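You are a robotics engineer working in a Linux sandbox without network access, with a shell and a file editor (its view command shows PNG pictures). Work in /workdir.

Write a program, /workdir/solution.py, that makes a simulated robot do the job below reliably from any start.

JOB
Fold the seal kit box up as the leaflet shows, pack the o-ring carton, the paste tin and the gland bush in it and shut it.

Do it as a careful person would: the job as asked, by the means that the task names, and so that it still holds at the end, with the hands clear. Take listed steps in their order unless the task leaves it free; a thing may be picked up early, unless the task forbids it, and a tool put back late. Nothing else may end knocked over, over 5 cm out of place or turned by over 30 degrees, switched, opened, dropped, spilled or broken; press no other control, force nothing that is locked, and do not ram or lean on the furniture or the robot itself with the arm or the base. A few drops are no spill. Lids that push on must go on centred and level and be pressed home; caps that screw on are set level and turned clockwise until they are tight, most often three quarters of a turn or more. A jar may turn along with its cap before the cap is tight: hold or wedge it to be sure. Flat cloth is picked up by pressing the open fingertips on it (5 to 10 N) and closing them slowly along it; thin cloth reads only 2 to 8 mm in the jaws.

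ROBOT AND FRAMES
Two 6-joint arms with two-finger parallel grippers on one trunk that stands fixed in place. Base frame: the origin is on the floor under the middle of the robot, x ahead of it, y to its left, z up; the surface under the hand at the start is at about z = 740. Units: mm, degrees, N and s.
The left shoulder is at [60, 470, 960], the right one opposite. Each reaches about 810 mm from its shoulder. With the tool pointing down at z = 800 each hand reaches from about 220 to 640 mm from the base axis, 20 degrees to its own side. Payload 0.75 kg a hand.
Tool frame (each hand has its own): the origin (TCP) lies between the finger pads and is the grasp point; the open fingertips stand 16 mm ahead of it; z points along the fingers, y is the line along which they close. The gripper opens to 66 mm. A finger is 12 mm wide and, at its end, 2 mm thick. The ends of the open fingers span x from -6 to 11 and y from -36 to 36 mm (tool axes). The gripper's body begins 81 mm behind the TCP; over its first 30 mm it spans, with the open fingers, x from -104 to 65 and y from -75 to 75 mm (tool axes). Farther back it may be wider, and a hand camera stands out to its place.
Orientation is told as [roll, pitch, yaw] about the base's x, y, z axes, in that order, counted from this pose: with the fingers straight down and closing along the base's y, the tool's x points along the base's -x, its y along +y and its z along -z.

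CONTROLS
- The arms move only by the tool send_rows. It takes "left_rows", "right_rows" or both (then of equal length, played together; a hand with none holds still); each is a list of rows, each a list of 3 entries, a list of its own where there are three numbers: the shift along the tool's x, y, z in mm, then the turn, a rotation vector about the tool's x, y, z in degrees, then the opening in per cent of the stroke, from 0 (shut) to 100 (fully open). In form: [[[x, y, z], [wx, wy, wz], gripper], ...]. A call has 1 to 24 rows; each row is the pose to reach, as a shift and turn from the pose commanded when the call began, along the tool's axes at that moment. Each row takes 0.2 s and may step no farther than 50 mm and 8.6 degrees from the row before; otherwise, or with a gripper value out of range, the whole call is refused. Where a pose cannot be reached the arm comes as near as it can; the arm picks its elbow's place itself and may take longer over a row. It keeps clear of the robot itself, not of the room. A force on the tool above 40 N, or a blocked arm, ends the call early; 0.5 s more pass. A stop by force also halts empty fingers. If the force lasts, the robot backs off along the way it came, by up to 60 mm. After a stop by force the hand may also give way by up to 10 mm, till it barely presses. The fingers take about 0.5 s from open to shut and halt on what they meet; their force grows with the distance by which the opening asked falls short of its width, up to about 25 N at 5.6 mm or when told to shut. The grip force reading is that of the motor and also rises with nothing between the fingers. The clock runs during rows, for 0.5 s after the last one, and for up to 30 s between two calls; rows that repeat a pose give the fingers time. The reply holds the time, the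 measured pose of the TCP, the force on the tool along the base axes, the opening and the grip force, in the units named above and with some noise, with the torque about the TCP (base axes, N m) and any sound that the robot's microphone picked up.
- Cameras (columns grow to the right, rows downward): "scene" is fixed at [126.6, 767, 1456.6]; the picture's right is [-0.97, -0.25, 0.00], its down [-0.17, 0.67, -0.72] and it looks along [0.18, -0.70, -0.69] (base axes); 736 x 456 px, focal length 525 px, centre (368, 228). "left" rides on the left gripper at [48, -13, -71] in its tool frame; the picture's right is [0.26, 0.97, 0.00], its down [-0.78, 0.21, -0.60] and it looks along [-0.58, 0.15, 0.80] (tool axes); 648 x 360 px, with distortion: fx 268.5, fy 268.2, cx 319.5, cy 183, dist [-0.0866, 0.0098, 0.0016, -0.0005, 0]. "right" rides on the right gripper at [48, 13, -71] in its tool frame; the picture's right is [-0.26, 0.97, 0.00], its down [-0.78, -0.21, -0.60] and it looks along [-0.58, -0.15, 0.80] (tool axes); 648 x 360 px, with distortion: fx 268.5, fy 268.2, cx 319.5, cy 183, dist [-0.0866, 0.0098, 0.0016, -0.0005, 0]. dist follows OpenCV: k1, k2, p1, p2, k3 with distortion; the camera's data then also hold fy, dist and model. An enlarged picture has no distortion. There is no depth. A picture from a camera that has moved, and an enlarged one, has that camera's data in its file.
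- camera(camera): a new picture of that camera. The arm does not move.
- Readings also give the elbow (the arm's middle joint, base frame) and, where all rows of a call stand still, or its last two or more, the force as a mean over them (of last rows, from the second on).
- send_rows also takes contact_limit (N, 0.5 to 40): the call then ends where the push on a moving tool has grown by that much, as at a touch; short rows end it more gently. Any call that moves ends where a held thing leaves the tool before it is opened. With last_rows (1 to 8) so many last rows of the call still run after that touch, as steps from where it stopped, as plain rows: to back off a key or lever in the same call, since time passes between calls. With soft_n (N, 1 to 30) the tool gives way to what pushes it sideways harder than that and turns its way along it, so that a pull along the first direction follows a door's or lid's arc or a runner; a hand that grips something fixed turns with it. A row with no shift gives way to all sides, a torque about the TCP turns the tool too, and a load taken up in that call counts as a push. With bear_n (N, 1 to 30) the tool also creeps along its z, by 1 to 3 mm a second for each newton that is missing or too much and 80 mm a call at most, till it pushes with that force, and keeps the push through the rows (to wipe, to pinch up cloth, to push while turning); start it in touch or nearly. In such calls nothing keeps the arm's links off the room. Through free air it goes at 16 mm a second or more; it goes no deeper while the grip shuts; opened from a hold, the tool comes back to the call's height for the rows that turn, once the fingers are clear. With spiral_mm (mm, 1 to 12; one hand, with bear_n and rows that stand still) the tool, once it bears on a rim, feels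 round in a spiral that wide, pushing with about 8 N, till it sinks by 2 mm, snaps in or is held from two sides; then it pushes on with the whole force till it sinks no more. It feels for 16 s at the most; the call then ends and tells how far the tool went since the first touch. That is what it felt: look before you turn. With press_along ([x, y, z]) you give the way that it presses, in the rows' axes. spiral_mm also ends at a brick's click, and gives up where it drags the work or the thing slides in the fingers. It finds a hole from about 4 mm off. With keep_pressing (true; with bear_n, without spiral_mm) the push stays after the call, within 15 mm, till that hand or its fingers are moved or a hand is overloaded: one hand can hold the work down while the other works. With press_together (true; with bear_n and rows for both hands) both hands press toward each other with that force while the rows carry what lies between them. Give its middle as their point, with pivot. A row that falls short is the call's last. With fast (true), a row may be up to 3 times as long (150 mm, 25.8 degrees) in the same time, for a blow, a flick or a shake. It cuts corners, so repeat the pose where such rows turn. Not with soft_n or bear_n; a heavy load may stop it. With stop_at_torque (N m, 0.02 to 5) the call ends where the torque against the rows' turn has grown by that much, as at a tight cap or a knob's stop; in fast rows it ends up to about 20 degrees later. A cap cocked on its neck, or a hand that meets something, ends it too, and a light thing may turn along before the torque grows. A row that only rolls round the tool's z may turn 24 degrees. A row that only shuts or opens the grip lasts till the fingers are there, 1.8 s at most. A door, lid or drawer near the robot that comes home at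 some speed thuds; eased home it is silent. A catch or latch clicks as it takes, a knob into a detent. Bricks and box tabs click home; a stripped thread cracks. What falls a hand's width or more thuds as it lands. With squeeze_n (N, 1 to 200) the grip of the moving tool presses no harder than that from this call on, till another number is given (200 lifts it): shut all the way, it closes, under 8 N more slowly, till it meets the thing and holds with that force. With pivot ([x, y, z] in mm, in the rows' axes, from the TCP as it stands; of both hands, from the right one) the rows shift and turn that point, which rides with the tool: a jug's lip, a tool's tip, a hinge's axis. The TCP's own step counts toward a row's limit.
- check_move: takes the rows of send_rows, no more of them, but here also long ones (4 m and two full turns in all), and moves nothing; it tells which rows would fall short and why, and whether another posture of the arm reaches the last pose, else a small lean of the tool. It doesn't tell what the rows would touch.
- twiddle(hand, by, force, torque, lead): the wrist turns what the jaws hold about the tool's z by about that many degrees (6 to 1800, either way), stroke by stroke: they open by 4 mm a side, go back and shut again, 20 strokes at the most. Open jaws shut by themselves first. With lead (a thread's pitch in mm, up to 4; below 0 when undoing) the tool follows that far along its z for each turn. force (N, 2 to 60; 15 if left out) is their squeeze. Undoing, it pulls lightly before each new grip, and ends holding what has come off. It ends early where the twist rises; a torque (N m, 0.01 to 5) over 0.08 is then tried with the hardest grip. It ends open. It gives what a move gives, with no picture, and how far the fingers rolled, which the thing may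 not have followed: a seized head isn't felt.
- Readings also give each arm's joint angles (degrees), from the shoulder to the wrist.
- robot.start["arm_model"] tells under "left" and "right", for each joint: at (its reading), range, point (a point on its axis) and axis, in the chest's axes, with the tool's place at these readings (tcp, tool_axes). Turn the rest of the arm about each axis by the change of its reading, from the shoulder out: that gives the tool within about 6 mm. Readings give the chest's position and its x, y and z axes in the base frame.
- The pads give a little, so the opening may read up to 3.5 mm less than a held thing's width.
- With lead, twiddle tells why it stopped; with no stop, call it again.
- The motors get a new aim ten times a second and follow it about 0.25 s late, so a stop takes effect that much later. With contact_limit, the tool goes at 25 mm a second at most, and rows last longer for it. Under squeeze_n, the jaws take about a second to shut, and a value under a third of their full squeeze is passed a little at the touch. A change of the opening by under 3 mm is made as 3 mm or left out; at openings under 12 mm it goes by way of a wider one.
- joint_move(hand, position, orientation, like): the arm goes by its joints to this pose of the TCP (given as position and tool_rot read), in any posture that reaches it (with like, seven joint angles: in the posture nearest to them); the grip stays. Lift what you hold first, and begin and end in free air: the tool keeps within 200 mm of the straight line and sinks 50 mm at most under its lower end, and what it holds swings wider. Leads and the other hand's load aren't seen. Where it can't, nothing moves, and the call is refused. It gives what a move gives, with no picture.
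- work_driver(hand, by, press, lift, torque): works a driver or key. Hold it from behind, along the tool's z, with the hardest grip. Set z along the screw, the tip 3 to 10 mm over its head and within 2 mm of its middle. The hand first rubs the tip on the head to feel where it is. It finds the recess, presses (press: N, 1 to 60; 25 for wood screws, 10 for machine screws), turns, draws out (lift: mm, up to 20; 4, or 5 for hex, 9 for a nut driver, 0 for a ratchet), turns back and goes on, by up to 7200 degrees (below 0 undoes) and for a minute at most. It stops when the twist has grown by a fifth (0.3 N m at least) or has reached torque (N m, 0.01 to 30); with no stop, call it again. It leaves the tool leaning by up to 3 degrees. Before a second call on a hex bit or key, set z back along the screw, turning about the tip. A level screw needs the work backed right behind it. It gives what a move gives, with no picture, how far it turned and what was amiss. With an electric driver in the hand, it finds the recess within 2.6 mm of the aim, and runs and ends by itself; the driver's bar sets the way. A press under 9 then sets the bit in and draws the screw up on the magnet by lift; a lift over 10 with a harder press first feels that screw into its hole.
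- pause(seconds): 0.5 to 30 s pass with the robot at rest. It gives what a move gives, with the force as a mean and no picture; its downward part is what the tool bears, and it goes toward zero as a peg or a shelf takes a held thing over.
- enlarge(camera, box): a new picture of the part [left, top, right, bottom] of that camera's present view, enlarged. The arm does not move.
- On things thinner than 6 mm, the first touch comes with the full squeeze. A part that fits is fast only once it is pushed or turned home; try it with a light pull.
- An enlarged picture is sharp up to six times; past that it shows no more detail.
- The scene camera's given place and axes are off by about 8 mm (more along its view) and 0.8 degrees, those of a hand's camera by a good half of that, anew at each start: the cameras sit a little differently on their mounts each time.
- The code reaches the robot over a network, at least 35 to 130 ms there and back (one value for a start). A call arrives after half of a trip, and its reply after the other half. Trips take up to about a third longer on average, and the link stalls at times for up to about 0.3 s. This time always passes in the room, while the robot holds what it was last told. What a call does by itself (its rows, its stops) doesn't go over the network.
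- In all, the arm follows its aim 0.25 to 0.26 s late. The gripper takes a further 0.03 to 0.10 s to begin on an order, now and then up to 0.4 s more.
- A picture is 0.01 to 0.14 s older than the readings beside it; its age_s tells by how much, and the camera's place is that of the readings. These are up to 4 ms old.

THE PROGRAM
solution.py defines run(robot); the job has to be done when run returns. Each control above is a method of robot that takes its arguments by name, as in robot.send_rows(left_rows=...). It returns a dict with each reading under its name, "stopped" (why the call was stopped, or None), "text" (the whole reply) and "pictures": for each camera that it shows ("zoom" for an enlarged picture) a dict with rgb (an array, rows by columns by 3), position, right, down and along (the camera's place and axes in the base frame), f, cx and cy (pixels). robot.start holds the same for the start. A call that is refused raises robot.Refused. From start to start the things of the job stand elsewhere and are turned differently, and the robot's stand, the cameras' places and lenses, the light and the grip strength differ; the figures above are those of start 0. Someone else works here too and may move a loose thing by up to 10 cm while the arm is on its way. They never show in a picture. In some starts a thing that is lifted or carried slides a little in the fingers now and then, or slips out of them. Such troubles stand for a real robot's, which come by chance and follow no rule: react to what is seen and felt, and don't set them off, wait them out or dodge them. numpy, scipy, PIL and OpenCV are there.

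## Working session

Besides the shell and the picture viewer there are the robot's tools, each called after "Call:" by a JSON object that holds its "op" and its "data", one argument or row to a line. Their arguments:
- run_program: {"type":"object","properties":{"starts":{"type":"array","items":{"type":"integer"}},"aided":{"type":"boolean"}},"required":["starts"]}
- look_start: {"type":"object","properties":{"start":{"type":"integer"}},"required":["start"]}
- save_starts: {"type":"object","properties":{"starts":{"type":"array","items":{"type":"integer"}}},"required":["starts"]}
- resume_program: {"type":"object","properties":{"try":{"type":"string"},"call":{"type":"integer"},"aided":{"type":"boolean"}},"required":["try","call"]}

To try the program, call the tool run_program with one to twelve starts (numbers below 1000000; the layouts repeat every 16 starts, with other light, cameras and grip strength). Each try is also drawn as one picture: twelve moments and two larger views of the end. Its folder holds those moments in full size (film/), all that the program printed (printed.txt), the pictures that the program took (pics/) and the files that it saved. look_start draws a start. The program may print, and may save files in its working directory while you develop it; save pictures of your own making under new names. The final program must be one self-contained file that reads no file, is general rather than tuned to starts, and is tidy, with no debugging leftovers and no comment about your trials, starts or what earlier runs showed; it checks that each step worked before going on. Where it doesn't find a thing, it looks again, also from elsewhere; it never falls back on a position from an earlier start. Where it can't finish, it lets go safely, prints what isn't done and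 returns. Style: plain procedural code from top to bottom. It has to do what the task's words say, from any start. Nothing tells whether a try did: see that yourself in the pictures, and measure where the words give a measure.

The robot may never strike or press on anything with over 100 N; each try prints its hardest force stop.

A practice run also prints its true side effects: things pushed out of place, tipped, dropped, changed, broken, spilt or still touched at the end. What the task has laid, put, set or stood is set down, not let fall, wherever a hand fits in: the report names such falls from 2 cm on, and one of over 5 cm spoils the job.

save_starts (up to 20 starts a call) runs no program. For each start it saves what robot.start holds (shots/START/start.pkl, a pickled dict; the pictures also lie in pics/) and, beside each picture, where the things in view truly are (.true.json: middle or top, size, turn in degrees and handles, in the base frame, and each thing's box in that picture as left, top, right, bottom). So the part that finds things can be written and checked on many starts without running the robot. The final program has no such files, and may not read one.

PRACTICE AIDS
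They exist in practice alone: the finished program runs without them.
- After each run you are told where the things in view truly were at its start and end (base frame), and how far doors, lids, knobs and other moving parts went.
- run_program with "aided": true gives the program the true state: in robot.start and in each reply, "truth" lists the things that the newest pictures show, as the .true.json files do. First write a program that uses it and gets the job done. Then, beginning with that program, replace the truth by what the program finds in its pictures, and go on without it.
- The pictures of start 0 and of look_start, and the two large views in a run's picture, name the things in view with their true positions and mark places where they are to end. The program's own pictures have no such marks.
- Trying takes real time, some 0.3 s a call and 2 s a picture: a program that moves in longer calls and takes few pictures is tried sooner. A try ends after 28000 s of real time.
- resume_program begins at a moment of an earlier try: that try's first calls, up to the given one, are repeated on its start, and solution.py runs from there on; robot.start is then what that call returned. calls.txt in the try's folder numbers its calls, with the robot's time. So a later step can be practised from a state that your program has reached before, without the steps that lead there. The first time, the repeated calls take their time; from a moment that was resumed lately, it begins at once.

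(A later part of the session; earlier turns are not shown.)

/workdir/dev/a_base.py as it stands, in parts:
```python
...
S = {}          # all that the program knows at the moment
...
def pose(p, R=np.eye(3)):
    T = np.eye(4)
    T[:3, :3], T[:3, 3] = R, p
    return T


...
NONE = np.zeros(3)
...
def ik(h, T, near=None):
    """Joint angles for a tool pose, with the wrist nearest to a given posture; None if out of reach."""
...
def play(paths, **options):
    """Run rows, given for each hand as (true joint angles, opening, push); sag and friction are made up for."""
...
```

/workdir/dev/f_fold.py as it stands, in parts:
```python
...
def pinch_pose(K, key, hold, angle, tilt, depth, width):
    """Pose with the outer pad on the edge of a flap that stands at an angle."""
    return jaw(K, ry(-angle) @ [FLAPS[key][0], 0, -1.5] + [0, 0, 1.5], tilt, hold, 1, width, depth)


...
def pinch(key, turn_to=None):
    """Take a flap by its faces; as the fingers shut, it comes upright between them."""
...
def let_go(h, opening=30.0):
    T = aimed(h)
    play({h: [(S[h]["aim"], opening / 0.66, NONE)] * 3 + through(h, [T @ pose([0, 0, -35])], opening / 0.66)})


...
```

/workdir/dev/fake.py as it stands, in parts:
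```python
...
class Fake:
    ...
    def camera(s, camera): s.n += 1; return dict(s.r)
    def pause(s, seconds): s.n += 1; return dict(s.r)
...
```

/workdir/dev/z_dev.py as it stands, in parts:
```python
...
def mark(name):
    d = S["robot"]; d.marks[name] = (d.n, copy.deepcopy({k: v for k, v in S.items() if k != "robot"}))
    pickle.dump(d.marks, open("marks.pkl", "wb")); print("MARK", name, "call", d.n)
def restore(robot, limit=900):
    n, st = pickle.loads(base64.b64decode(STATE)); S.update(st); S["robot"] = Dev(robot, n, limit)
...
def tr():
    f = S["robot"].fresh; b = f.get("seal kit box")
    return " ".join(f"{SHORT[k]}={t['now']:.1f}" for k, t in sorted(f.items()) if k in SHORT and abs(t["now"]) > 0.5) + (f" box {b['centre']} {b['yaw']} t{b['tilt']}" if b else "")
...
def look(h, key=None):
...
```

```bash
cd /workdir; cat dev/f_fold.py dev/z_dev.py dev/mk.py dev/fake.py dev/x18.py dev/x19.py
```

```text
# ---------------------------------------------------------------- folding a flap with one hand

# For each flap: its width, and places along its crease where the fingers can take it.
FLAPS = {"far": (51, (10, 35, -15, 60, -40, -62)), "near": (51, (10, 35, -15, 60, -40, -62)),
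         "far wing": (43, (222, 202, 246)), "near wing": (43, (222, 202, 246)),
         "flap": (42.8, (0, 25, -25, 48, -48)), "inner": (51.2, (0, -18, 18, -73, 73))}
SKIN = 2.3          # height over a surface at which a fingertip's model point lies when the finger touches


def crease_frame(key, spot):
    """On the table under a crease; x points along the flat flap, z up."""
    _, point, axis, _ = PANELS[key]
    return S["box"] @ pose([*(point + np.abs(axis) * spot), 0], rz(np.degrees(np.arctan2(axis[0], -axis[1]))))


def jaw(K, point, tilt, hold, finger, width, depth=0.0):
    """Pose astride a crease, tilted inward, with the outer (1) or inner (-1) pad at a point, depth over its tip."""
    side, cant = hold
    R = ry(-tilt) @ rx(cant) @ lean(0, 0, 90 * side)
    low = 4.5 + 4.5 * np.clip(cant / 12, -1, 1) * -side
    return K @ pose(point - R @ [low, finger * side * width / 2, 16 - depth], R)


def pad_push(T, force, hold, finger, width):
    """The push of one fingertip, as a force and a torque between the two."""
    return np.r_[force, np.cross(T[:3, :3] @ [0, finger * hold[0] * width / 2, 0], force) / 1000]


def choose_hold(key, poses, width, hands=HANDS):
    """The first hand, place and way of holding with which all the poses are in reach and clear."""
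    things = {h: neighbours(h, (key,)) for h in hands}
    for cant in (0, 14, -14, 26, -26):
        for h in hands:
            for spot in FLAPS[key][1]:
                K = crease_frame(key, spot)
                for hold in ((1, cant), (-1, cant)):
                    qs = postures(h, poses(K, hold), width, things[h])
                    if qs:
                        return h, K, hold, qs
    return None


def plan_stroke(key):
    width = FLAPS[key][0] + 10.5

    def poses(K, hold):
        return [jaw(K, [-3.5, 0, z], t, (hold[0], hold[1] * max(t, 0) / 45), -1, width)
                for z, t in ((32, -3), (5, -3), (5, 9), (5, 21), (5, 33), (5, 45), (36, 45))]
    return choose_hold(key, poses, width)


def edge_stroke(key):
    """Lift a flat flap: one fingertip holds the card down at the crease, the other takes the edge up by friction."""
    h, K, hold, qs = with_room(lambda: plan_stroke(key))
    span = FLAPS[key][0] + 3.5
    wide, loose = span + 7, span - 16

    def row(tilt, width, opening, force, z=CARD + SKIN):
        inside = np.interp(tilt, [10, 25], [3.5, 0.5])
        T = jaw(K, [-inside, 0, z], tilt, (hold[0], hold[1] * max(tilt, 0) / 45), -1, width)
        return ik(h, T), opening / 0.66, pad_push(T, np.array([0, 0, -force]), hold, -1, width)

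    go(h, qs[0], wide / 0.66)
    play({h: [row(-3, wide, wide, 0, z) for z in (22, 13, 13)]})
    settle(h, 0.8)
    play({h: [row(-3, wide, wide, f, z) for f, z in ((0, 9), (2, 5.3), (8, 5.3), (18, 5.3))]})
    play({h: [row(-3, w, loose, 18) for w in np.linspace(wide, span, 5)] + [row(-3, span, loose, 18)] * 2 +
         [row(t, np.interp(t, [10, 25], [span, span - 6]), loose, np.interp(t, [15, 35], [18, 10]))
          for t in np.linspace(-3, 45, 15)[1:]]}, squeeze_n=12)
    held = max(S[h]["width"], span - 9)
    print(key, "stroke: width", S[h]["width"], tr())
    play({h: [row(45, held + w, held + 9, 6) for w in (0, 2, 6, 9)] + [row(45, held + 9, held + 9, 0, z) for z in (9, 20, 36)]})
    return h


def pinch_pose(K, key, hold, angle, tilt, depth, width):
    """Pose with the outer pad on the edge of a flap that stands at an angle."""
    return jaw(K, ry(-angle) @ [FLAPS[key][0], 0, -1.5] + [0, 0, 1.5], tilt, hold, 1, width, depth)


def pinch_plan(key, turn_to=None):
    """How to get the fingers round a flap's edge, and, if asked, to turn it over from there."""
    angle = S["angles"][key]
    tilt = max(-9.0, angle - 90) if angle > 30 or turn_to else -9.0
    depth = min(14.0, (FLAPS[key][0] * sin(angle) - 3.5) / cos(tilt) - 1)
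    slack = 3 + depth * np.tan(np.radians(90 - angle + tilt))

    def poses(K, hold):
        T = pinch_pose(K, key, hold, angle, tilt, depth, slack)
        turned = [pinch_pose(K, key, hold, a, a - 90, depth, 3) for a in np.linspace(85, turn_to or 85, 5)]
        return [T @ pose([0, 0, -30]), T] + (turned if turn_to else [])
    found = choose_hold(key, poses, slack + 16)
    return found and (*found, tilt, depth, slack)


def pinch(key, turn_to=None):
    """Take a flap by its faces; as the fingers shut, it comes upright between them."""
    h, K, hold, qs, tilt, depth, slack = with_room(lambda: pinch_plan(key, turn_to))
    angle, T = S["angles"][key], fk(h, qs[1])
    go(h, qs[0], (slack + 16) / 0.66)
    play({h: through(h, [T @ pose([0, 0, -depth - 6])], step=8)})
    settle(h)
    play({h: through(h, [T], step=6)})
    rows = [(qs[1], max(0, slack - 4) / 0.66, NONE)] * 2
    for a in np.arange(angle + 7, 90 + tilt + 7, 7):
        a = min(a, 90 + tilt)
        width = 3 + depth * np.tan(np.radians(90 - a + tilt))
        T = pose([0, 0, 1.5]) @ pinch_pose(K, key, hold, a, tilt, depth, width)
        rows.append((ik(h, T), max(0, width - 10) / 0.66, NONE))
    play({h: rows + [(rows[-1][0], 0, NONE)] * 3}, squeeze_n=200)
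    print(key, "pinch: width", S[h]["width"], "depth", round(depth), tr())
    return h, K, hold, 90 + tilt, depth


def let_go(h, opening=30.0):
    T = aimed(h)
    play({h: [(S[h]["aim"], opening / 0.66, NONE)] * 3 + through(h, [T @ pose([0, 0, -35])], opening / 0.66)})


def overfold(key, peak):
    """Turn a flap over in the fingers, then press it on down with the outer fingertip."""
    h, K, hold, angle, depth = pinch(key, 134)
    if not 0.8 < S[h]["width"] < 9:
        let_go(h)
        return h
    turned = [pose([0, 0, 1]) @ pinch_pose(K, key, hold, a, a - 90, depth, 3) for a in np.linspace(angle, 134, 11)[1:]]
    play({h: [(ik(h, T), 0, NONE) for T in turned]})
    print(key, "turned", tr())
    radius = FLAPS[key][0] - depth

    def row(a, tilt, width, force, lift=0.0):
        tip = ry(-a) @ [radius, 0, -1.5] + [0, 0, 1.5 + lift + SKIN * np.clip((a - 90 - tilt) / 40, 0, 1)]
        T = jaw(K, tip, tilt, hold, 1, width)
        return ik(h, T), (width + 4) / 0.66, pad_push(T, K[:3, :3] @ ry(-a) @ [0, 0, force], hold, 1, width)

    out = [row(a, t, w, 4) for a, t, w in ((135, 42, 4), (136, 38, 10), (136, 32, 18), (136, 25, 26), (137, 18, 33), (137, 11, 38), (137, 4, 40), (137, -3, 40))]
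    firm = 18 if key in ("far", "near") else 6
    play({h: out + [row(a, -3, 40, min(firm, 4 + (a - 137))) for a in np.linspace(137, peak, 8)[1:]]})
    tip = tf(inv(K) @ here(h), [4.5, hold[0] * S[h]["width"] / 2, 16])
    print(key, "pressed: tip", tip, "F", S[h]["force"], tr())
    play({h: [row(a, -3, 40, 2) for a in np.linspace(peak, 132, 4)[1:]] + [row(132, -3, 40, 0, z) for z in (10, 25, 45)]})
    return h


def start_crease(key):
    for _ in range(5):
        if S["angles"].get(key, 0) > 16:
            return
        look(edge_stroke(key), key)
    raise Failed(f"the {key} panel does not come up")


def drag(target, key):
    """Move the box to a new place on the table by one of its walls."""
    h, K, hold, angle, depth = pinch(key)
    grasp, start = inv(S["box"]) @ pose([0, 0, 1]) @ aimed(h), S["box"]
    far, turn = apart(start, target)
    n = int(max(far / 10, turn / 3)) + 1
    play({h: [(ik(h, blend(start, target, (i + 1) / n) @ grasp), 0, NONE) for i in range(n)]})
    S["box"] = target
    let_go(h)
    look(h, key)


def with_room(plan):
    found = plan()
    if not found:
        raise Failed("no room")
    return found
import pickle, copy, base64, faulthandler, sys, os
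np.set_printoptions(precision=1, suppress=True, linewidth=170)
class Dev:
    """Wraps the robot: numbers the calls, keeps the replies, and saves checkpoints."""
    def __init__(s, robot, n0=0, limit=900):
        faulthandler.dump_traceback_later(limit, exit=True, file=sys.__stderr__)
        s.r, s.n, s.start, s.Refused, s.last, s.marks, s.truth = robot, n0, robot.start, robot.Refused, robot.start, {}, {}
        s.note(robot.start); s.log = []
    def note(s, r):
        s.fresh = {t["name"].replace("seal kit box ", ""): t for t in r.get("truth", [])}; s.truth.update(s.fresh)
    def __getattr__(s, k):
        f = getattr(s.r, k)
        def g(**kw):
            r = f(**kw); s.n += 1; s.last = r; s.note(r)
            if k == "send_rows":
                for h in HANDS:
                    if h + "_rows" in kw: s.log.append(dict(n=s.n, h=h, told=S[h]["told"].copy(), rows=kw[h + "_rows"], T=read_pose(h, r), j=r[h + "_joint angles"], F=r[h + "_contact_force"], M=r[h + "_torque"], stopped=r["stopped"], aim=S[h]["aim"], drag=S[h]["drag"]))
                pickle.dump(s.log, open("log.pkl", "wb"))
            for line in r["text"].split("\n"):
                if any(w in line for w in ("sound", "click", "thud", "hear")): print("  SOUND", s.n, line)
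            return r
        return g
def mark(name):
    d = S["robot"]; d.marks[name] = (d.n, copy.deepcopy({k: v for k, v in S.items() if k != "robot"}))
    pickle.dump(d.marks, open("marks.pkl", "wb")); print("MARK", name, "call", d.n)
def restore(robot, limit=900):
    n, st = pickle.loads(base64.b64decode(STATE)); S.update(st); S["robot"] = Dev(robot, n, limit)
SHORT = {"left side": "near", "right side": "far", "left front ear": "nearF", "right front ear": "farF", "left back ear": "nearB", "right back ear": "farB", "front wall": "front", "wall top": "top", "inner wall": "inner", "back wall": "back", "lid": "lid", "lid flap": "flap", "left lid wing": "nearW", "right lid wing": "farW"}
def tr():
    f = S["robot"].fresh; b = f.get("seal kit box")
    return " ".join(f"{SHORT[k]}={t['now']:.1f}" for k, t in sorted(f.items()) if k in SHORT and abs(t["now"]) > 0.5) + (f" box {b['centre']} {b['yaw']} t{b['tilt']}" if b else "")
def true_box():
    b = S["robot"].truth["seal kit box"]; return pose([b["centre"][0], b["centre"][1], TABLE], rz(b["yaw"]))
def show(h, tag="", tip=(4.5, 0, 16)):
    B = inv(S["box"]); a, m = tf(B @ aimed(h), tip), tf(B @ here(h), tip)
    print(f"#{S['robot'].n}", tag, h[0], "at", m, "err", m - a, "F", B[:3, :3] @ S[h]["force"], "w", S[h]["width"], "|", tr())
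def snap(size=300):
    sc = S["robot"].start["pictures"].get("scene") or S["scene"]
    d = tf(S["box"], [0, 30, 40]) - sc["position"]; z = d @ sc["along"]
    x, y = sc["f"] * (d @ sc["right"]) / z + sc["cx"], sc["f"] * (d @ sc["down"]) / z + sc["cy"]
    w = size * sc["f"] / z; hh = w * 0.62
    x, y = np.clip(x, w, 736 - w), np.clip(y, hh, 456 - hh)
    S["robot"].enlarge(camera="scene", box=[int(x - w), int(y - hh), int(x + w), int(y + hh)]); print("  snap", S["robot"].n, tr())
def at(p, R, tip=(4.5, 0, 16)):
    R = S["box"][:3, :3] @ R
    return pose(tf(S["box"], p) - R @ tip, R)
OFFS = {12: ([0.29, -0.37, 0.29, 0.54, -1.18, -0.15], [-1.94, -1.01, 0.82, 5.13, 0.03, -1.57]), 8: ([-1.4, -0.38, 0.56, 3.21, -0.4, -0.62], [1.17, -0.41, 0.04, -2.27, -1.48, 3.08])}
def dev_begin(robot, st, limit=600):
    begin(Dev(robot, 0, limit)); S["scene"] = {k: v for k, v in robot.start["pictures"]["scene"].items() if k != "rgb"}
    for h, o in zip(HANDS, OFFS[st]): S[h]["offset"] = np.array(o); rebase(h)
    S["fixtures"], S["angles"] = [], {}
    S["box"] = {12: pose([312, 55, 740], rz(-3.4)), 8: pose([327, 69, 740], rz(11))}[st]
def rebox():
    t = S["robot"].fresh; b = t["seal kit box"]; S["box"] = pose([*b["centre"][:2], 740], rz(b["yaw"]))
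LONG = {"left side": "near", "right side": "far", "left front ear": "near front ear", "right front ear": "far front ear", "left back ear": "near back ear", "right back ear": "far back ear", "front wall": "front", "wall top": "top", "inner wall": "inner", "back wall": "back", "lid": "lid", "lid flap": "flap", "left lid wing": "near wing", "right lid wing": "far wing"}
def sync():
    """Takes box pose and angles from the truth."""
    t = S["robot"].fresh; S.setdefault("fixtures", []); S.setdefault("angles", {})
    for k, n in LONG.items():
        if k in t: S["angles"][n] = t[k]["now"]
    if "seal kit box" in t:
        b = t["seal kit box"]; S["box"] = pose([*b["centre"][:2], 740], rz(b["yaw"]))
def ang(k): sync(); return S["angles"].get(k, 0.0)
def pick(h, runs, width, things=None):
    for r in runs:
        qs = postures(h, r, width, [(other_arm(h), 15)] if things is None else things)
        if qs: return qs
    raise Failed("no pose")
def sync():
    t = S["robot"].fresh; S.setdefault("fixtures", []); S.setdefault("angles", {}); S.setdefault("items", {})
    for k, n in LONG.items():
        if k in t: S["angles"][n] = t[k]["now"]
    for k in ITEMS:
        if k in t: S["items"][k] = pose([*t[k]["centre"][:2], t[k]["foot_top_z"][0]], rz(t[k]["yaw"]))
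    P = panel_poses(np.eye(4), S["angles"]); a, b = [], []
    for k, n in LONG.items():
        if k in t and "ear" not in n and "wing" not in n: a.append(tf(P[n], [*PANELS[n][1], 1.5])[:2]); b.append(t[k]["pivot"][:2])
    if "seal kit box" in t: a.append([0, 0]); b.append(t["seal kit box"]["centre"][:2])
    if len(a) >= 2:
        a, b = np.array(a), np.array(b); A, B = a - a.mean(0), b - b.mean(0)
        yaw = np.degrees(np.arctan2((A[:, 0] * B[:, 1] - A[:, 1] * B[:, 0]).sum(), (A * B).sum()))
        S["box"] = pose([*(b.mean(0) - rz(yaw)[:2, :2] @ a.mean(0)), 740], rz(yaw))
def where(): return f"box {S['box'][:2, 3]} {np.degrees(np.arctan2(S['box'][1, 0], S['box'][0, 0])):.1f}"
def look(h, key=None):
    T = aimed(h)
    for up in (110, 80, 50, 20):
        q = ik(h, pose([0, 0, up]) @ T)
        if q is not None and joint_room(h, q) > 3: go(h, q); break
    S["robot"].camera(camera=h); sync()
    if key and {v: k for k, v in LONG.items()}[key] not in S["robot"].fresh or len(S["robot"].fresh) < 8: S["robot"].camera(camera="scene"); sync()
    print("look", S["robot"].n, where(), {k: v for k, v in S["angles"].items() if abs(v) > 1.5})
"""mk.py exp.py [run_dir mark]: builds solution.py from the parts, with an optional saved state."""
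import sys, glob, pickle, base64
src = "".join(open(f).read() for f in sorted(glob.glob("/workdir/dev/[a-y]_*.py"))) + open("/workdir/dev/z_dev.py").read()
if len(sys.argv) > 2:
    m = pickle.load(open(glob.glob(f"/workdir/runs/{sys.argv[2]}*/marks.pkl")[0], "rb"))[sys.argv[3]]
    src += f"STATE = {base64.b64encode(pickle.dumps(m))!r}\n"; print("resume call", m[0])
open("/workdir/solution.py", "w").write(src + open(sys.argv[1]).read())
compile(open("/workdir/solution.py").read(), "solution.py", "exec")
"""Offline stand-in for the robot: ideal arms, no contact; catches hangs and bad rows."""
import sys, pickle, numpy as np, json, os
from scipy.spatial.transform import Rotation as Rot
os.chdir("/workdir/tmp")
ns = {}; exec(compile(open("/workdir/solution.py").read(), "solution.py", "exec"), ns)
st = int(sys.argv[1])
class Fake:
    class Refused(Exception): pass
    def __init__(s):
        s.start = pickle.load(open(f"/workdir/shots/{st}/start.pkl", "rb"))
        s.start["truth"] = [t for c in ("scene", "left", "right") for t in json.load(open(f"/workdir/shots/{st}/pics/000_{c}.true.json"))["things"]]
        s.r = dict(s.start); s.n = 0; s.T = None
    def send_rows(s, **kw):
        s.n += 1; r = dict(s.r); S = ns["S"]
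        for h in ("left", "right"):
            rows = kw.get(h + "_rows"); P = np.eye(4)
            assert len(rows or []) <= 24
            for p, w, g in rows or []:
                T = ns["pose"](p, ns["rv"](w)); d, a = ns["apart"](T, P); P = T
                assert d <= 50 and a <= 8.6 and 0 <= g <= 100, (d, a, g)
            q = S[h]["aim"] - S[h]["offset"]; P = ns["fk"](h, q)
            if (q < ns["LIMITS"][:, 0]).any() or (q > ns["LIMITS"][:, 1]).any(): print("UNREACHABLE", h, P[:3, 3], q)
            r[h + "_position"] = P[:3, 3].tolist(); r[h + "_width"] = max(2.0, S[h]["grip"] * .66)
            r[h + "_tool_rot"] = Rot.from_matrix(P[:3, :3] @ ns["R0"]).as_euler("xyz", degrees=True).tolist()
            r[h + "_joint angles"] = np.insert(q, 2, 0).tolist()
        r['stopped'] = None; s.r = r; return r
    def camera(s, camera): s.n += 1; return dict(s.r)
    def pause(s, seconds): s.n += 1; return dict(s.r)
    def enlarge(s, camera, box): s.n += 1; return dict(s.r, pictures={"zoom": s.start["pictures"][camera]})
def fake_look(h, key=None):
    S = ns["S"]; a = S["angles"].get(key, 0); S["angles"][key] = 22 if a < 16 else 84
    q = ns["ik"](h, ns["pose"]([0, 0, 50]) @ ns["aimed"](h))
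    if q is not None: ns["go"](h, q)
ns["look"] = fake_look; _sync = ns["sync"]; ns["sync"] = lambda: _sync() if "items" not in ns["S"] else None
f = Fake(); ns["run"](f); print("calls", f.n)
def run(robot):
    dev_begin(robot, 12, 1500); sync()
    start_crease("far"); mark("started")
    look(overfold("far", 160), "far"); mark("far")
    drag(pose([392, 128, 740], rz(0)), "far"); mark("moved")
    start_crease("near"); mark("started2")
    look(overfold("near", 160), "near"); mark("near"); snap()
def run(robot):
    restore(robot, 1500); key = "far"
    S["robot"].camera(camera="scene")
    def go_over(peak, wait, sq):
        h, K, hold, angle, depth = pinch(key, 134)
        turned = [pose([0, 0, 1]) @ pinch_pose(K, key, hold, a, a - 90, depth, 3) for a in np.linspace(angle, 134, 11)[1:]]
        play({h: [(ik(h, T), 0, NONE) for T in turned]}); print("turned", tr())
        radius = FLAPS[key][0] - depth
        def row(a, tilt, force):
            T = jaw(K, ry(-a) @ [radius, 0, -1.5] + [0, 0, 1.5], tilt, hold, 1, 3 + depth * sin(a - 90 - tilt))
            return ik(h, T), 0, np.r_[0, 0, -force]
        def sh(t): print(S["robot"].n, t, tf(inv(K) @ here(h), [4.5, hold[0] * S[h]["width"] / 2, 16]), S[h]["width"], S["robot"].last["left_gripper_force"], S[h]["force"], tr())
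        if peak > 134:
            play({h: [row(135, 44, 5), row(136, 44, 10)]}); sh("lean")
            for a, t, f in ((142, 42, 14), (148, 39, 18), (154, 36, 20), (160, 33, 22), (166, 30, 22)):
                if a > peak: break
                play({h: [row(a - 3, t + 1, f - 1), row(a, t, f), row(a, t, f)]}, squeeze_n=sq); sh(a)
        if wait: S["robot"].pause(seconds=wait); sh("held")
        if peak > 134: play({h: [row(150, 38, 10), row(140, 42, 3)]})
        play({h: [(ik(h, pose([0, 0, 1]) @ pinch_pose(K, key, hold, a, a - 90, depth, 3)), 0, NONE) for a in np.linspace(134, 85, 9)]}, squeeze_n=200); sh("back")
        let_go(h); look(h, key)
    go_over(134, 0, 0); mark("a"); go_over(134, 25, 0); mark("b"); go_over(166, 0, 10); mark("c"); snap()
```

View /workdir/start0/pics/000_scene.png

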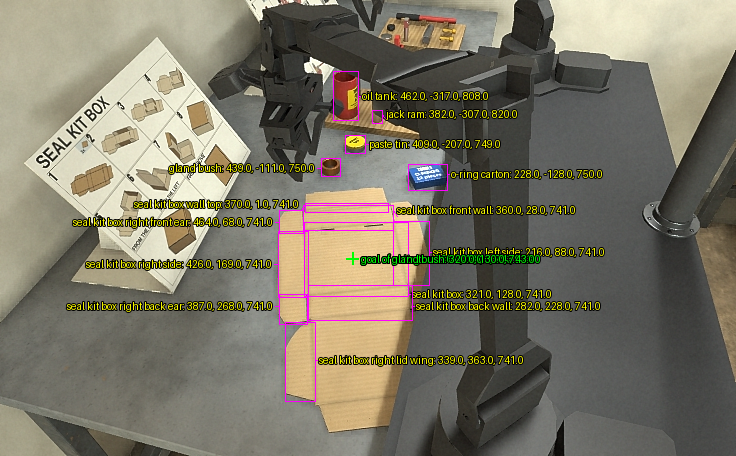

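```bash
cd /workdir; cat dev/vis.py; cat tmp/cal2.py; ls tmp | head -80; python3 -c "
import json
d=json.load(open('shots/12/pics/000_scene.true.json'))
for t in d['things']: print(t)
"
```

```text
from scipy.ndimage import map_coordinates
TH = 1.3
def mirror(half): return half + [(-u, v) for u, v in half[::-1]]
PANELS = {"base": (None, None, None, mirror([(86.5, -81.5), (86.5, 81.6)])),
    "front": ("base", (0, -81.5), (-1, 0), mirror([(88.4, -132.5), (88.4, -85), (86.5, -81.5)])),
    "top": ("front", (0, -132.5), (-1, 0), mirror([(83.8, -139.4), (84, -132.5)])),
    "inner": ("top", (0, -139.4), (-1, 0), mirror([(80.2, -190.6), (83.8, -139.4)])),
    "back": ("base", (0, 81.6), (1, 0), mirror([(86.3, 81.6), (86.3, 132.4)])),
    "lid": ("back", (0, 132.4), (1, 0), mirror([(82.3, 132.4), (82.3, 286)])),
    "flap": ("lid", (0, 286), (1, 0), mirror([(76.9, 286), (65.4, 328.8)]))}
for k, s in (("far", 1), ("near", -1)):
    flip = lambda poly: [(s * u, v) for u, v in poly[::s]]
    PANELS[k] = ("base", (86.5 * s, 0), (0, -s), flip([(86.5, -79.5), (137.5, -79.5), (137.5, 79.5), (86.5, 79.5)]))
    PANELS[k + "F"] = (k, (0, -78.3), (-1, 0), flip([(89.7, -140), (125.2, -140), (135.6, -119.5), (135.6, -78.3), (89.7, -78.3)]))
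    PANELS[k + "B"] = (k, (0, 78.3), (1, 0), flip([(89.7, 78.3), (135.5, 78.3), (135.5, 116.5), (125.2, 136.6), (89.7, 136.6)]))
    PANELS[k + "W"] = ("lid", (81.6 * s, 0), (0, -s), flip([(81.6, 139.4), (91, 141), (98.6, 146.2), (107, 155), (115, 168), (124.6, 186.4), (124.6, 262.2), (81.6, 280)]))
def panel_poses(ang):
    out = {}
    for k, (par, piv, ax, _) in PANELS.items():
        if par is None: out[k] = np.eye(4); continue
        R = rv(np.r_[ax, 0] * ang.get(k, 0.0)); p = np.r_[piv, 0]
        out[k] = out[par] @ pose(p - R @ p, R)
    return out
def tf(T, P): return np.asarray(P, float) @ T[:3, :3].T + T[:3, 3]
def cam_pose(pic):
    U, _, Vt = np.linalg.svd(np.column_stack([pic["right"], pic["down"], pic["along"]]))
    return pose(pic["position"], U @ Vt)
def project(pic, Pc):
    z = np.maximum(Pc[..., 2], 1e-3); x, y = Pc[..., 0] / z, Pc[..., 1] / z
    k1, k2, p1, p2 = pic.get("dist", [0] * 4)[:4]
    r2 = np.minimum(x * x + y * y, 4); g = 1 + k1 * r2 + k2 * r2 * r2
    return np.stack([pic["f"] * (x * g + 2 * p1 * x * y + p2 * (r2 + 2 * x * x)) + pic["cx"] - 0.5,
                     pic.get("fy", pic["f"]) * (y * g + 2 * p2 * x * y + p1 * (r2 + 2 * y * y)) + pic["cy"] - 0.5], -1)
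def flat_edges(step=4):
    half = [(0, -190.6), (29.5, -190.6), None, (33, -193.7), (63, -193.7), None, (66, -190.6), (80.2, -190.6), (83.9, -136), None, (88.4, -134), (88.4, -87), None,
            (89.7, -82), (89.7, -140), (125.2, -140), (135.6, -119.5), (135.6, -81), None, (137.5, -79), (137.5, 79), None, (135.5, 81), (135.5, 116.5), (125.2, 136.6), (89.7, 136.6), (89.7, 82), None,
            (86.3, 82), (86.3, 134), None, (83, 139.4), (91, 141), (98.6, 146.2), (107, 155), (115, 168), (124.6, 186.4), (124.6, 262.2), (82.6, 279.8), None, (76.6, 287.4), (65.4, 328.8), (0, 328.8), None,
            (29.2, -78.5), (29.2, -74), (66, -74), (66, -78.5), (29.2, -78.5)]
    P, N = [], []
    for a, b in zip(half, half[1:]):
        if a is None or b is None: continue
        a, b = np.array(a, float), np.array(b, float); L = np.linalg.norm(b - a); n = max(1, int(L / step)); d = (b - a) / L
        for t in (np.arange(n) + 0.5) / n:
            for s in (1, -1):
                P.append(np.r_[(a + (b - a) * t) * [s, 1], TH]); N.append([s * d[1], -d[0], 0])
    return np.array(P), np.array(N)
def cardness(rgb):
    f = cv2.GaussianBlur(rgb.astype("f4"), (0, 0), 0.7)
    return np.maximum(f[..., 0] - f[..., 2], 0)
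def delta(x): return pose(x[:3], rv(x[3:6]))
def fit_flat(pic, C, mask, ranges=(30, 20, 12, 8, 5, 3, 3), prior=(15, 5)):
    """C: camera in the box frame"""
    P, N = flat_edges(); img = cardness(pic["rgb"]); H, W = img.shape
    piv = pose([0, 0, 100], np.eye(3)); x = np.zeros(6)
    def pr(x, Q): return project(pic, tf(np.linalg.inv(C @ piv @ delta(x) @ np.linalg.inv(piv)), Q))
    for rng in ranges:
        p = pr(x, P); Tn = np.cross([0, 0, 1], N); t = pr(x, P + Tn) - p; n = np.stack([t[:, 1], -t[:, 0]], 1); n /= np.linalg.norm(n, axis=1)[:, None] + 1e-9
        n *= np.sign(((pr(x, P + N) - p) * n).sum(1))[:, None]
        ok = (p[:, 0] > 3) & (p[:, 0] < W - 4) & (p[:, 1] > 3) & (p[:, 1] < H - 4)
        s = np.arange(-rng - 2, rng + 2.1, 0.5); q = p[:, None] + n[:, None] * s[None, :, None]
        v = map_coordinates(img, [q[..., 1], q[..., 0]], order=1, mode="nearest")
        m = map_coordinates(mask.astype("f4"), [q[..., 1], q[..., 0]], order=0, cval=1) > 0
        ok &= ~m[:, len(s) // 2]
        g = (v[:, :-4] - v[:, 4:]) / (v.max(1)[:, None] + 15) * ~m[:, 2:-2]; ss = s[2:-2]
        j = (g * np.exp(-0.5 * (ss / rng) ** 2)).argmax(1).clip(1, len(ss) - 2); i = np.arange(len(P))
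        a, b, c = g[i, j - 1], g[i, j], g[i, j + 1]
        d = ss[j] + 0.5 * np.clip(0.5 * (a - c) / np.minimum(a - 2 * b + c, -1e-6), -1, 1)
        seen = ok.copy(); ok &= b > 0.12
        tgt = p + n * d[:, None]
        for _ in range(4):
            p0 = pr(x, P[ok]); r = ((tgt[ok] - p0) * n[ok]).sum(1)
            J = np.stack([((pr(x + e * 0.01, P[ok]) - p0) * n[ok]).sum(1) / 0.01 for e in np.eye(6)], 1)
            sg = max(0.4, rng / 5); w = 1 / (1 + (r / sg) ** 2) / sg ** 2 * 0.25
            pw = 1 / np.repeat(prior, 3) ** 2
            A = J.T @ (J * w[:, None]) + np.diag(pw)
            x = x + np.linalg.solve(A, J.T @ (r * w) - pw * x)
    return C @ piv @ delta(x) @ np.linalg.inv(piv), dict(good=(abs(r) < 1).sum(), seen=seen.sum(), rms=np.sqrt(np.mean(r[abs(r) < 1] ** 2)), sd=np.sqrt(np.diag(np.linalg.inv(A))), p=pr(x, P), ok=ok, r=r, P=P, N=N)
def rays(pic, px):
    K = np.array([[pic["f"], 0, pic["cx"] - 0.5], [0, pic.get("fy", pic["f"]), pic["cy"] - 0.5], [0, 0, 1]])
    n = cv2.undistortPointsIter(np.asarray(px, float).reshape(-1, 1, 2), K, np.array(pic.get("dist", [0.0] * 5), float), None, None, (3, 30, 1e-6))[:, 0]
    return np.c_[n, np.ones(len(n))]
from scipy.optimize import least_squares
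for f in ('lib0','kin','vis'): exec(open(f'dev/{f}.py').read())
np.set_printoptions(precision=2)
D=pickle.load(open('tmp/cal.pkl','rb'))
def grav(h,q):
    T,pts,ax=chain(h,q)
    coms=[(1,(pts[1]+pts[2])/2+ (pts[2]-pts[1])*.15,0.8),(2,pts[2]+(pts[3]-pts[2])*0.55,0.75),(5,tf(T,[-8,0,-125]),0.75)]
    t=np.zeros(6)
    for j in range(6):
        for k,c,m in coms:
            if k>=j: t[j]+=np.cross(c-pts[j],[0,0,-9.81*m/1000])@ax[j]
    return t
for key,rec in D.items():
    h=key[1]; rec=[r for r in rec if r['info']['good']>0.7*r['info']['seen']]
    G=[grav(h,r['q']) for r in rec]
    for mode in range(4):
        def res(x,raw=False):
            out=[]
            for r,g in zip(rec,G):
                q=r['q']+x[:6]
                if mode>=1: q=q+x[15:21]*g
                if mode>=3: q=q+x[27:33]*np.tanh(g/0.03)
                T=fk(h,q)
                if mode>=2:
                    _,pts,_=chain(h,q); T[:3,3]+=x[21:24]*[0,0,1]+unit(pts[2]-pts[1])*x[24]+unit(pts[3]-pts[2])*x[25]
                T=pose([312,55,0],np.eye(3))@pose([x[12],x[13],0],rz(x[14]))@pose([-312,-55,0],np.eye(3))@T@delta(x[6:12])
                e=np.r_[T[:3,3]-r['Tt'][:3,3],vr(T[:3,:3]@r['Tt'][:3,:3].T)]
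                out.append(e if raw else e*[1,1,1,3,3,3])
            if raw: return np.array(out)
            return np.r_[np.ravel(out),x[:6]/10,x[6:9]/5,x[9:12]/1,x[12:15]*2,x[15:21]/3,x[21:27]/5,x[27:33]]
        s=least_squares(res,np.zeros(33),loss='soft_l1'); x=s.x
        print(key,len(rec),mode,'rms',res(x,1).std(0),'off',x[:6],'cam',x[6:12],'box',x[12:15],'\n      flex',x[15:21] if mode else '',x[23:26] if mode>1 else '',x[27:33] if mode>2 else '')
a.png
b.png
cal.pkl
cal1.py
cal2.py
cal3.py
cal4.py
cal5.py
cal_12_left.png
cal_12_right.png
cal_8_left.png
cal_8_right.png
gr.py
lay.py
leaf0.png
leaf1.png
log.pkl
marks.pkl
rect.png
rect.py
rect2.py
reg.py
s5.py
scenes0.png
scenes1.png
scenes2.png
scenes3.png
sv.py
sv2.py
sv3.py
t.py
top.py
top2.py
{'name': 'seal kit box', 'centre': [312.0, 55.0, 741.0], 'size': [173.0, 163.0, 3.0], 'yaw': -3.0, 'tilt': 0, 'foot_top_z': [740.0, 743.0], 'box': [293, 199, 377, 280]}
{'name': 'o-ring carton', 'centre': [492.0, -113.0, 750.0], 'size': [70.0, 50.0, 20.0], 'yaw': -86.0, 'tilt': 0, 'foot_top_z': [740.0, 760.0], 'box': [432, 259, 471, 300]}
{'name': 'seal kit box inside', 'top': [312.0, 57.0, 743.0], 'size': [146.0, 126.0], 'yaw': -3.0}
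{'name': 'paste tin', 'centre': [343.0, -240.0, 749.0], 'size': [48.0, 46.0, 19.0], 'yaw': -52.0, 'tilt': 0, 'foot_top_z': [740.0, 759.0], 'box': [390, 345, 415, 372]}
{'name': 'gland bush', 'centre': [261.0, -166.0, 750.0], 'size': [42.0, 42.0, 20.0], 'yaw': -93.0, 'tilt': 0, 'foot_top_z': [740.0, 760.0], 'box': [349, 335, 360, 348]}
{'name': 'jack ram', 'centre': [432.0, -407.0, 820.0], 'size': [24.0, 24.0, 149.0], 'yaw': -90.0, 'tilt': 0, 'foot_top_z': [746.0, 895.0], 'box': [476, 397, 505, 436]}
{'name': 'seal kit box inner wall', 'centre': [302.0, -109.0, 741.0], 'handles': [[301.0, -126.0, 741.0]], 'moves': 'turns', 'axis': [-1.0, 0.06, 0.0], 'pivot': [304.0, -84.0, 741.0], 'now': -0.0, 'shut_open': [90.0, 0.0], 'box': [317, 287, 403, 317]}
{'name': 'seal kit box wall top', 'centre': [304.0, -81.0, 741.0], 'moves': 'turns', 'axis': [-1.0, 0.06, 0.0], 'pivot': [304.0, -77.0, 741.0], 'now': -0.0, 'shut_open': [90.0, 0.0], 'box': [316, 296, 337, 304]}
{'name': 'wiper ring', 'centre': [344.0, -409.0, 769.0], 'size': [35.0, 35.0, 6.0], 'yaw': -90.0, 'tilt': 0, 'foot_top_z': [766.0, 772.0], 'box': [427, 434, 447, 454]}
{'name': 'seal kit box right front ear', 'centre': [417.0, -58.0, 741.0], 'handles': [[412.0, -81.0, 741.0]], 'moves': 'turns', 'axis': [-1.0, 0.06, 0.0], 'pivot': [420.0, -29.0, 741.0], 'now': -0.0, 'shut_open': [90.0, 0.0], 'box': [401, 268, 418, 284]}
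{'name': 'seal kit box front wall', 'centre': [306.0, -52.0, 741.0], 'moves': 'turns', 'axis': [-1.0, 0.06, 0.0], 'pivot': [307.0, -26.0, 741.0], 'now': -0.0, 'shut_open': [90.0, 0.0], 'box': [309, 268, 359, 302]}
{'name': 'seal kit box left side', 'centre': [200.0, 62.0, 741.0], 'moves': 'turns', 'axis': [0.06, 1.0, 0.0], 'pivot': [225.0, 60.0, 741.0], 'now': -0.0, 'shut_open': [90.0, 0.0], 'box': [271, 216, 309, 283]}
{'name': 'seal kit box back wall', 'centre': [318.0, 162.0, 741.0], 'moves': 'turns', 'axis': [1.0, -0.06, 0.0], 'pivot': [316.0, 137.0, 741.0], 'now': -0.0, 'shut_open': [90.0, 0.0], 'box': [289, 181, 371, 215]}
{'name': 'oil tank', 'centre': [512.0, -417.0, 808.0], 'size': [56.0, 56.0, 100.0], 'yaw': -90.0, 'tilt': 0, 'foot_top_z': [758.0, 858.0], 'box': [512, 385, 558, 436]}
{'name': 'seal kit box left front ear', 'centre': [194.0, -46.0, 741.0], 'handles': [[203.0, -69.0, 741.0]], 'moves': 'turns', 'axis': [-1.0, 0.06, 0.0], 'pivot': [195.0, -16.0, 741.0], 'now': -0.0, 'shut_open': [90.0, 0.0], 'box': [289, 279, 313, 309]}
{'name': 'seal kit box left back ear', 'centre': [206.0, 168.0, 741.0], 'handles': [[217.0, 190.0, 741.0]], 'moves': 'turns', 'axis': [1.0, -0.06, 0.0], 'pivot': [204.0, 140.0, 741.0], 'now': 0.0, 'shut_open': [90.0, 0.0], 'box': [269, 195, 292, 221]}
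```

View /workdir/tmp/leaf0.png

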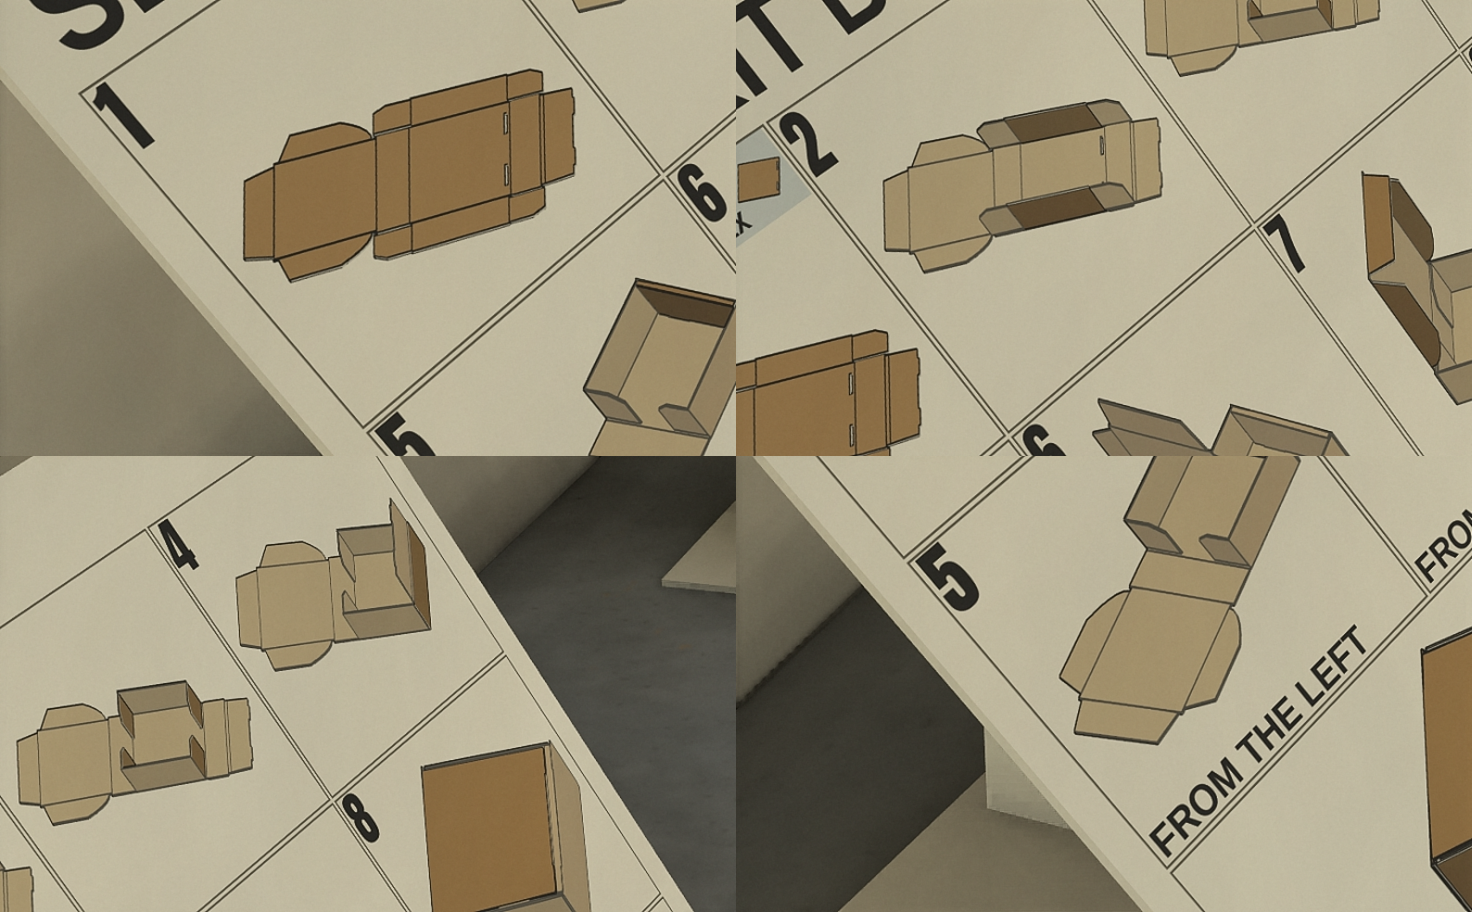

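```bash
cd /workdir; ls runs; ls runs/034*; cat runs/034*/printed.txt; cat runs/034*/calls.txt | tail -30 | cut -c1-200
```

```text
002_start5
003_start11
004_start11
005_start12
005_start8
006_start12
006_start8
007_start12
007_start8
008_start12
009_start11
010_start12
011_start12
012_start12
013_start12
014_start12
015_start12
016_start12
017_start12
018_start12
019_start12
020_start12
021_start12
022_start12
023_start12
024_start12
025_start12
026_start12
027_start12
028_start12
029_start12
030_start12
031_start12
032_start12
033_start12
034_start12
calls.txt
film
film.png
log.pkl
marks.pkl
pics
printed.txt
solution.py
far pinch: width 2.0 depth 14 far=79.5 box [314.0, 54.0, 742.0] -1.0 t0
turned far=132.7 box [309.0, 53.0, 742.0] -1.0 t0
29 back [ 5.3  1.9 39.6] 1.8 33.2 [-7.5  8.   1.4] far=84.4 box [313.0, 55.0, 743.0] -2.0 t1
look 32 box [310.5  55.3] -1.9 {'far': 68.0}
MARK a call 32
far pinch: width 2.0 depth 14 far=80.3 box [309.0, 56.0, 742.0] -2.0 t0
turned far=132.6 box [306.0, 55.0, 742.0] -1.0 t0
40 held [-26.    0.9  30.5] 2.0 27.8 [ 1.  -1.5  2.3] far=133.8 box [306.0, 56.0, 741.0] -1.0 t0
41 back [ 4.7  1.8 41.9] 2.0 27.9 [-7.6  8.5  0.9] far=84.3 box [310.0, 58.0, 743.0] -2.0 t1
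look 44 box [308.6  57.6] -1.9 {'far': 79.6}
MARK b call 44
far pinch: width 1.8 depth 14 far=80.6 box [307.0, 58.0, 742.0] -2.0 t0
turned far=133.1 box [306.0, 57.0, 742.0] -1.0 t0
51 lean [-26.4   0.2  29.1] 2.0 33.3 [-1.1  1.9 15.4] farB=-0.7 farF=-0.9 far=135.7 box [306.0, 57.0, 741.0] -1.0 t0
52 142 [-27.9   0.4  26.6] 3.5 12.2 [-0.3  1.5 19.7] farB=-6.5 farF=-6.4 far=140.5 box [306.0, 57.0, 741.0] -1.0 t0
53 148 [-27.1   0.1  23.9] 4.9 11.2 [-1.6  3.6 21.6] farB=-13.6 farF=-13.5 far=143.3 box [306.0, 57.0, 741.0] -1.0 t0
54 154 [-27.7  -0.   21.9] 6.9 11.1 [-0.8  4.4 25.9] farB=-22.1 farF=-21.9 far=146.6 box [306.0, 57.0, 741.0] -1.0 t0
55 160 [-28.3   0.1  20.3] 8.7 10.8 [-1.3  6.8 29.3] farB=-30.0 farF=-29.7 far=149.3 box [306.0, 57.0, 741.0] -1.0 t0
56 166 [-28.2   0.1  18.8] 10.7 12.0 [-1.9  5.6 31.1] farB=-39.4 farF=-39.0 far=151.8 box [306.0, 57.0, 741.0] -1.0 t0
stopped: stopped in row 3 (left hand): the held thing left the tool; the commanded pose is now the measured one
58 back [ 6.3  2.4 39.4] 1.8 33.4 [-7.3  7.3  1.6] front=0.7 farB=-17.2 farF=-17.0 far=83.8 box [310.0, 62.0, 744.0] -2.0 t1
look 61 box [309.4  61.4] -1.6 {'far front ear': -17.0, 'far': 83.5, 'far back ear': -17.2}
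MARK c call 61
  snap 62 farB=-17.2 farF=-17.0 far=83.5 box [309.0, 61.0, 742.0] -2.0 t0
33 72.1 s send_rows
34 73.1 s send_rows
35 74.1 s send_rows
36 75.1 s send_rows
37 76.5 s send_rows
38 78.8 s send_rows
39 81.4 s send_rows
40 107.0 s pause
41 109.4 s send_rows
42 112.3 s send_rows
43 113.7 s send_rows
44 113.8 s camera
45 115.4 s send_rows
46 116.5 s send_rows
47 117.5 s send_rows
48 119.0 s send_rows
49 121.0 s send_rows
50 123.6 s send_rows
51 124.6 s send_rows
52 125.8 s send_rows
53 127.0 s send_rows
54 128.8 s send_rows
55 130.5 s send_rows
56 132.2 s send_rows
57 134.3 s send_rows
58 136.8 s send_rows
59 139.2 s send_rows
60 140.6 s send_rows
61 140.7 s camera
62 140.8 s enlarge
```

```bash
cd /workdir; cat > dev/x20.py <<'E'
def run(robot):
    restore(robot, 1500); key = "far"
    S["robot"].camera(camera="scene")
    def go_over(waits):
        h, K, hold, angle, depth = pinch(key, 134)
        turned = [pose([0, 0, 1]) @ pinch_pose(K, key, hold, a, a - 90, depth, 3) for a in np.linspace(angle, 134, 8)[1:]]
        play({h: [(ik(h, T), 0, NONE) for T in turned]})
        for w in waits: S["robot"].pause(seconds=w)
        print("held", waits, tr())
        play({h: [(ik(h, pose([0, 0, 1]) @ pinch_pose(K, key, hold, a, a - 90, depth, 3)), 0, NONE) for a in np.linspace(134, 90, 9)]}, squeeze_n=200)
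        let_go(h); look(h, key)
    go_over([30]); go_over([30] * 2); go_over([30] * 6); mark("a")
    for i in range(2): S["robot"].pause(seconds=30); print(tr())
E
python3 dev/mk.py dev/x20.py 034 b; timeout 60 python3 dev/fake.py 12
```

```text
resume call 44
far pinch: width 2.0 depth 14  box [312.0, 55.0, 741.0] -3.0 t0
held [30]  box [312.0, 55.0, 741.0] -3.0 t0
far pinch: width 2.0 depth 14  box [312.0, 55.0, 741.0] -3.0 t0
held [30, 30]  box [312.0, 55.0, 741.0] -3.0 t0
far pinch: width 2.0 depth 14  box [312.0, 55.0, 741.0] -3.0 t0
held [30, 30, 30, 30, 30, 30]  box [312.0, 55.0, 741.0] -3.0 t0
MARK a call 78
 box [312.0, 55.0, 741.0] -3.0 t0
 box [312.0, 55.0, 741.0] -3.0 t0
calls 36
```

Call:
{"op": "resume_program", "data": {
  "try": "034_start12",
  "call": 44,
  "aided": true
}}

```text
start 12: the program ran to its end; ended at 500 s after 45 calls; force stops 0; side effects: none; picture: runs/035_start12/film.png
truly, at the start (base frame, mm): seal kit box middle [312.0, 55.0, 741.0], turned -3.0 degrees; o-ring carton middle [492.0, -113.0, 750.0], turned -86.0 degrees; seal kit box inside top [312.0, 57.0, 743.0], turned -3.0 degrees; paste tin middle [343.0, -240.0, 749.0], turned -52.0 degrees; gland bush middle [261.0, -166.0, 750.0], turned -93.0 degrees; jack ram middle [432.0, -407.0, 820.0], turned -90.0 degrees; seal kit box inner wall middle [302.0, -109.0, 741.0], turned to -0.0 degrees (shut 90.0, open 0.0); seal kit box wall top middle [304.0, -81.0, 741.0], turned to -0.0 degrees (shut 90.0, open 0.0); wiper ring middle [344.0, -409.0, 769.0], turned -90.0 degrees; seal kit box right front ear middle [417.0, -58.0, 741.0], turned to -0.0 degrees (shut 90.0, open 0.0); seal kit box front wall middle [306.0, -52.0, 741.0],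 turned to -0.0 degrees (shut 90.0, open 0.0); seal kit box left side middle [200.0, 62.0, 741.0], turned to -0.0 degrees (shut 90.0, open 0.0); seal kit box back wall middle [318.0, 162.0, 741.0], turned to -0.0 degrees (shut 90.0, open 0.0); oil tank middle [512.0, -417.0, 808.0], turned -90.0 degrees; seal kit box left front ear middle [194.0, -46.0, 741.0], turned to -0.0 degrees (shut 90.0, open 0.0); seal kit box left back ear middle [206.0, 168.0, 741.0], turned to 0.0 degrees (shut 90.0, open 0.0)
truly, at the end (base frame, mm): seal kit box middle [307.0, 60.0, 742.0], turned -1.0 degrees; o-ring carton middle [492.0, -113.0, 750.0], turned -86.0 degrees; seal kit box inside top [307.0, 62.0, 743.0], turned -1.0 degrees; paste tin middle [343.0, -240.0, 749.0], turned -52.0 degrees; gland bush middle [261.0, -166.0, 750.0], turned -93.0 degrees; seal kit box right side middle [398.0, 59.0, 767.0], turned to 80.0 degrees (shut 90.0, open 0.0); seal kit box right back ear middle [399.0, 166.0, 767.0], turned to -0.2 degrees (shut 90.0, open 0.0); seal kit box right front ear middle [397.0, -48.0, 767.0], turned to -0.5 degrees (shut 90.0, open 0.0); seal kit box back wall middle [308.0, 168.0, 742.0], turned to -0.0 degrees (shut 90.0, open 0.0); seal kit box front wall middle [306.0, -47.0, 742.0], turned to 0.2 degrees (shut 90.0, open 0.0); seal kit box wall top middle [306.0, -76.0, 742.0], turned to -0.0 degrees (shut 90.0, open 0.0); seal kit box inner wall middle [305.0, -104.0, 742.0], turned to -0.0 degrees (shut 90.0, open 0.0); jack ram middle [432.0, -407.0, 820.0], turned -90.0 degrees; seal kit box left side middle [195.0, 62.0, 742.0], turned to 0.0 degrees (shut 90.0, open 0.0); seal kit box right lid wing middle [411.0, 272.0, 742.0], turned to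 0.0 degrees (shut 90.0, open 0.0); seal kit box lid middle [310.0, 270.0, 741.0], turned to 0.0 degrees (shut 90.0, open 0.0)
truly, parts that move: seal kit box inner wall turns from 90 (shut) to 0 (open) degrees: -0 at the start, -0 to -0 on the way, -0 at the end; seal kit box wall top turns from 90 (shut) to 0 (open) degrees: -0 at the start, -0 to -0 on the way, -0 at the end; seal kit box right front ear turns from 90 (shut) to 0 (open) degrees: -0 at the start, -0.5 to -0 on the way, -0.5 at the end; seal kit box front wall turns from 90 (shut) to 0 (open) degrees: -0 at the start, -0 to 0.5 on the way, 0.2 at the end; seal kit box left side turns from 90 (shut) to 0 (open) degrees: -0 at the start, -0 to -0 on the way, 0 at the end; seal kit box back wall turns from 90 (shut) to 0 (open) degrees: -0 at the start, -0.5 to 0.2 on the way, -0 at the end; seal kit box left front ear turns from 90 (shut) to 0 (open) degrees: -0 at the start, -0 to 0.5 on the way, 0.5 at the end; seal kit box left back ear turns from 90 (shut) to 0 (open) degrees: 0 at the start, 0 to 0.4 on the way, 0.4 at the end
far pinch: width 1.8 depth 14 far=80.2 box [307.0, 58.0, 742.0] -2.0 t0
held [30] far=134.1 box [304.0, 56.0, 741.0] -1.0 t0
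look 56 box [306.9  58.4] -1.6 {'far': 79.8}
far pinch: width 1.8 depth 14 far=80.9 box [306.0, 58.0, 742.0] -1.0 t0
held [30, 30] far=134.0 box [307.0, 57.0, 741.0] 0.0 t0
look 69 box [308.4  58.6] -1.1 {'far': 79.8}
far pinch: width 1.8 depth 14 far=80.8 box [306.0, 59.0, 742.0] -1.0 t0
held [30, 30, 30, 30, 30, 30] far=134.4 box [307.0, 58.0, 741.0] 0.0 t0
look 87 box [307.2  60.4] -0.7 {'far': 80.0}
MARK a call 87
far=80.0 box [307.0, 60.0, 742.0] -1.0 t0
far=80.0 box [307.0, 60.0, 742.0] -1.0 t0
```

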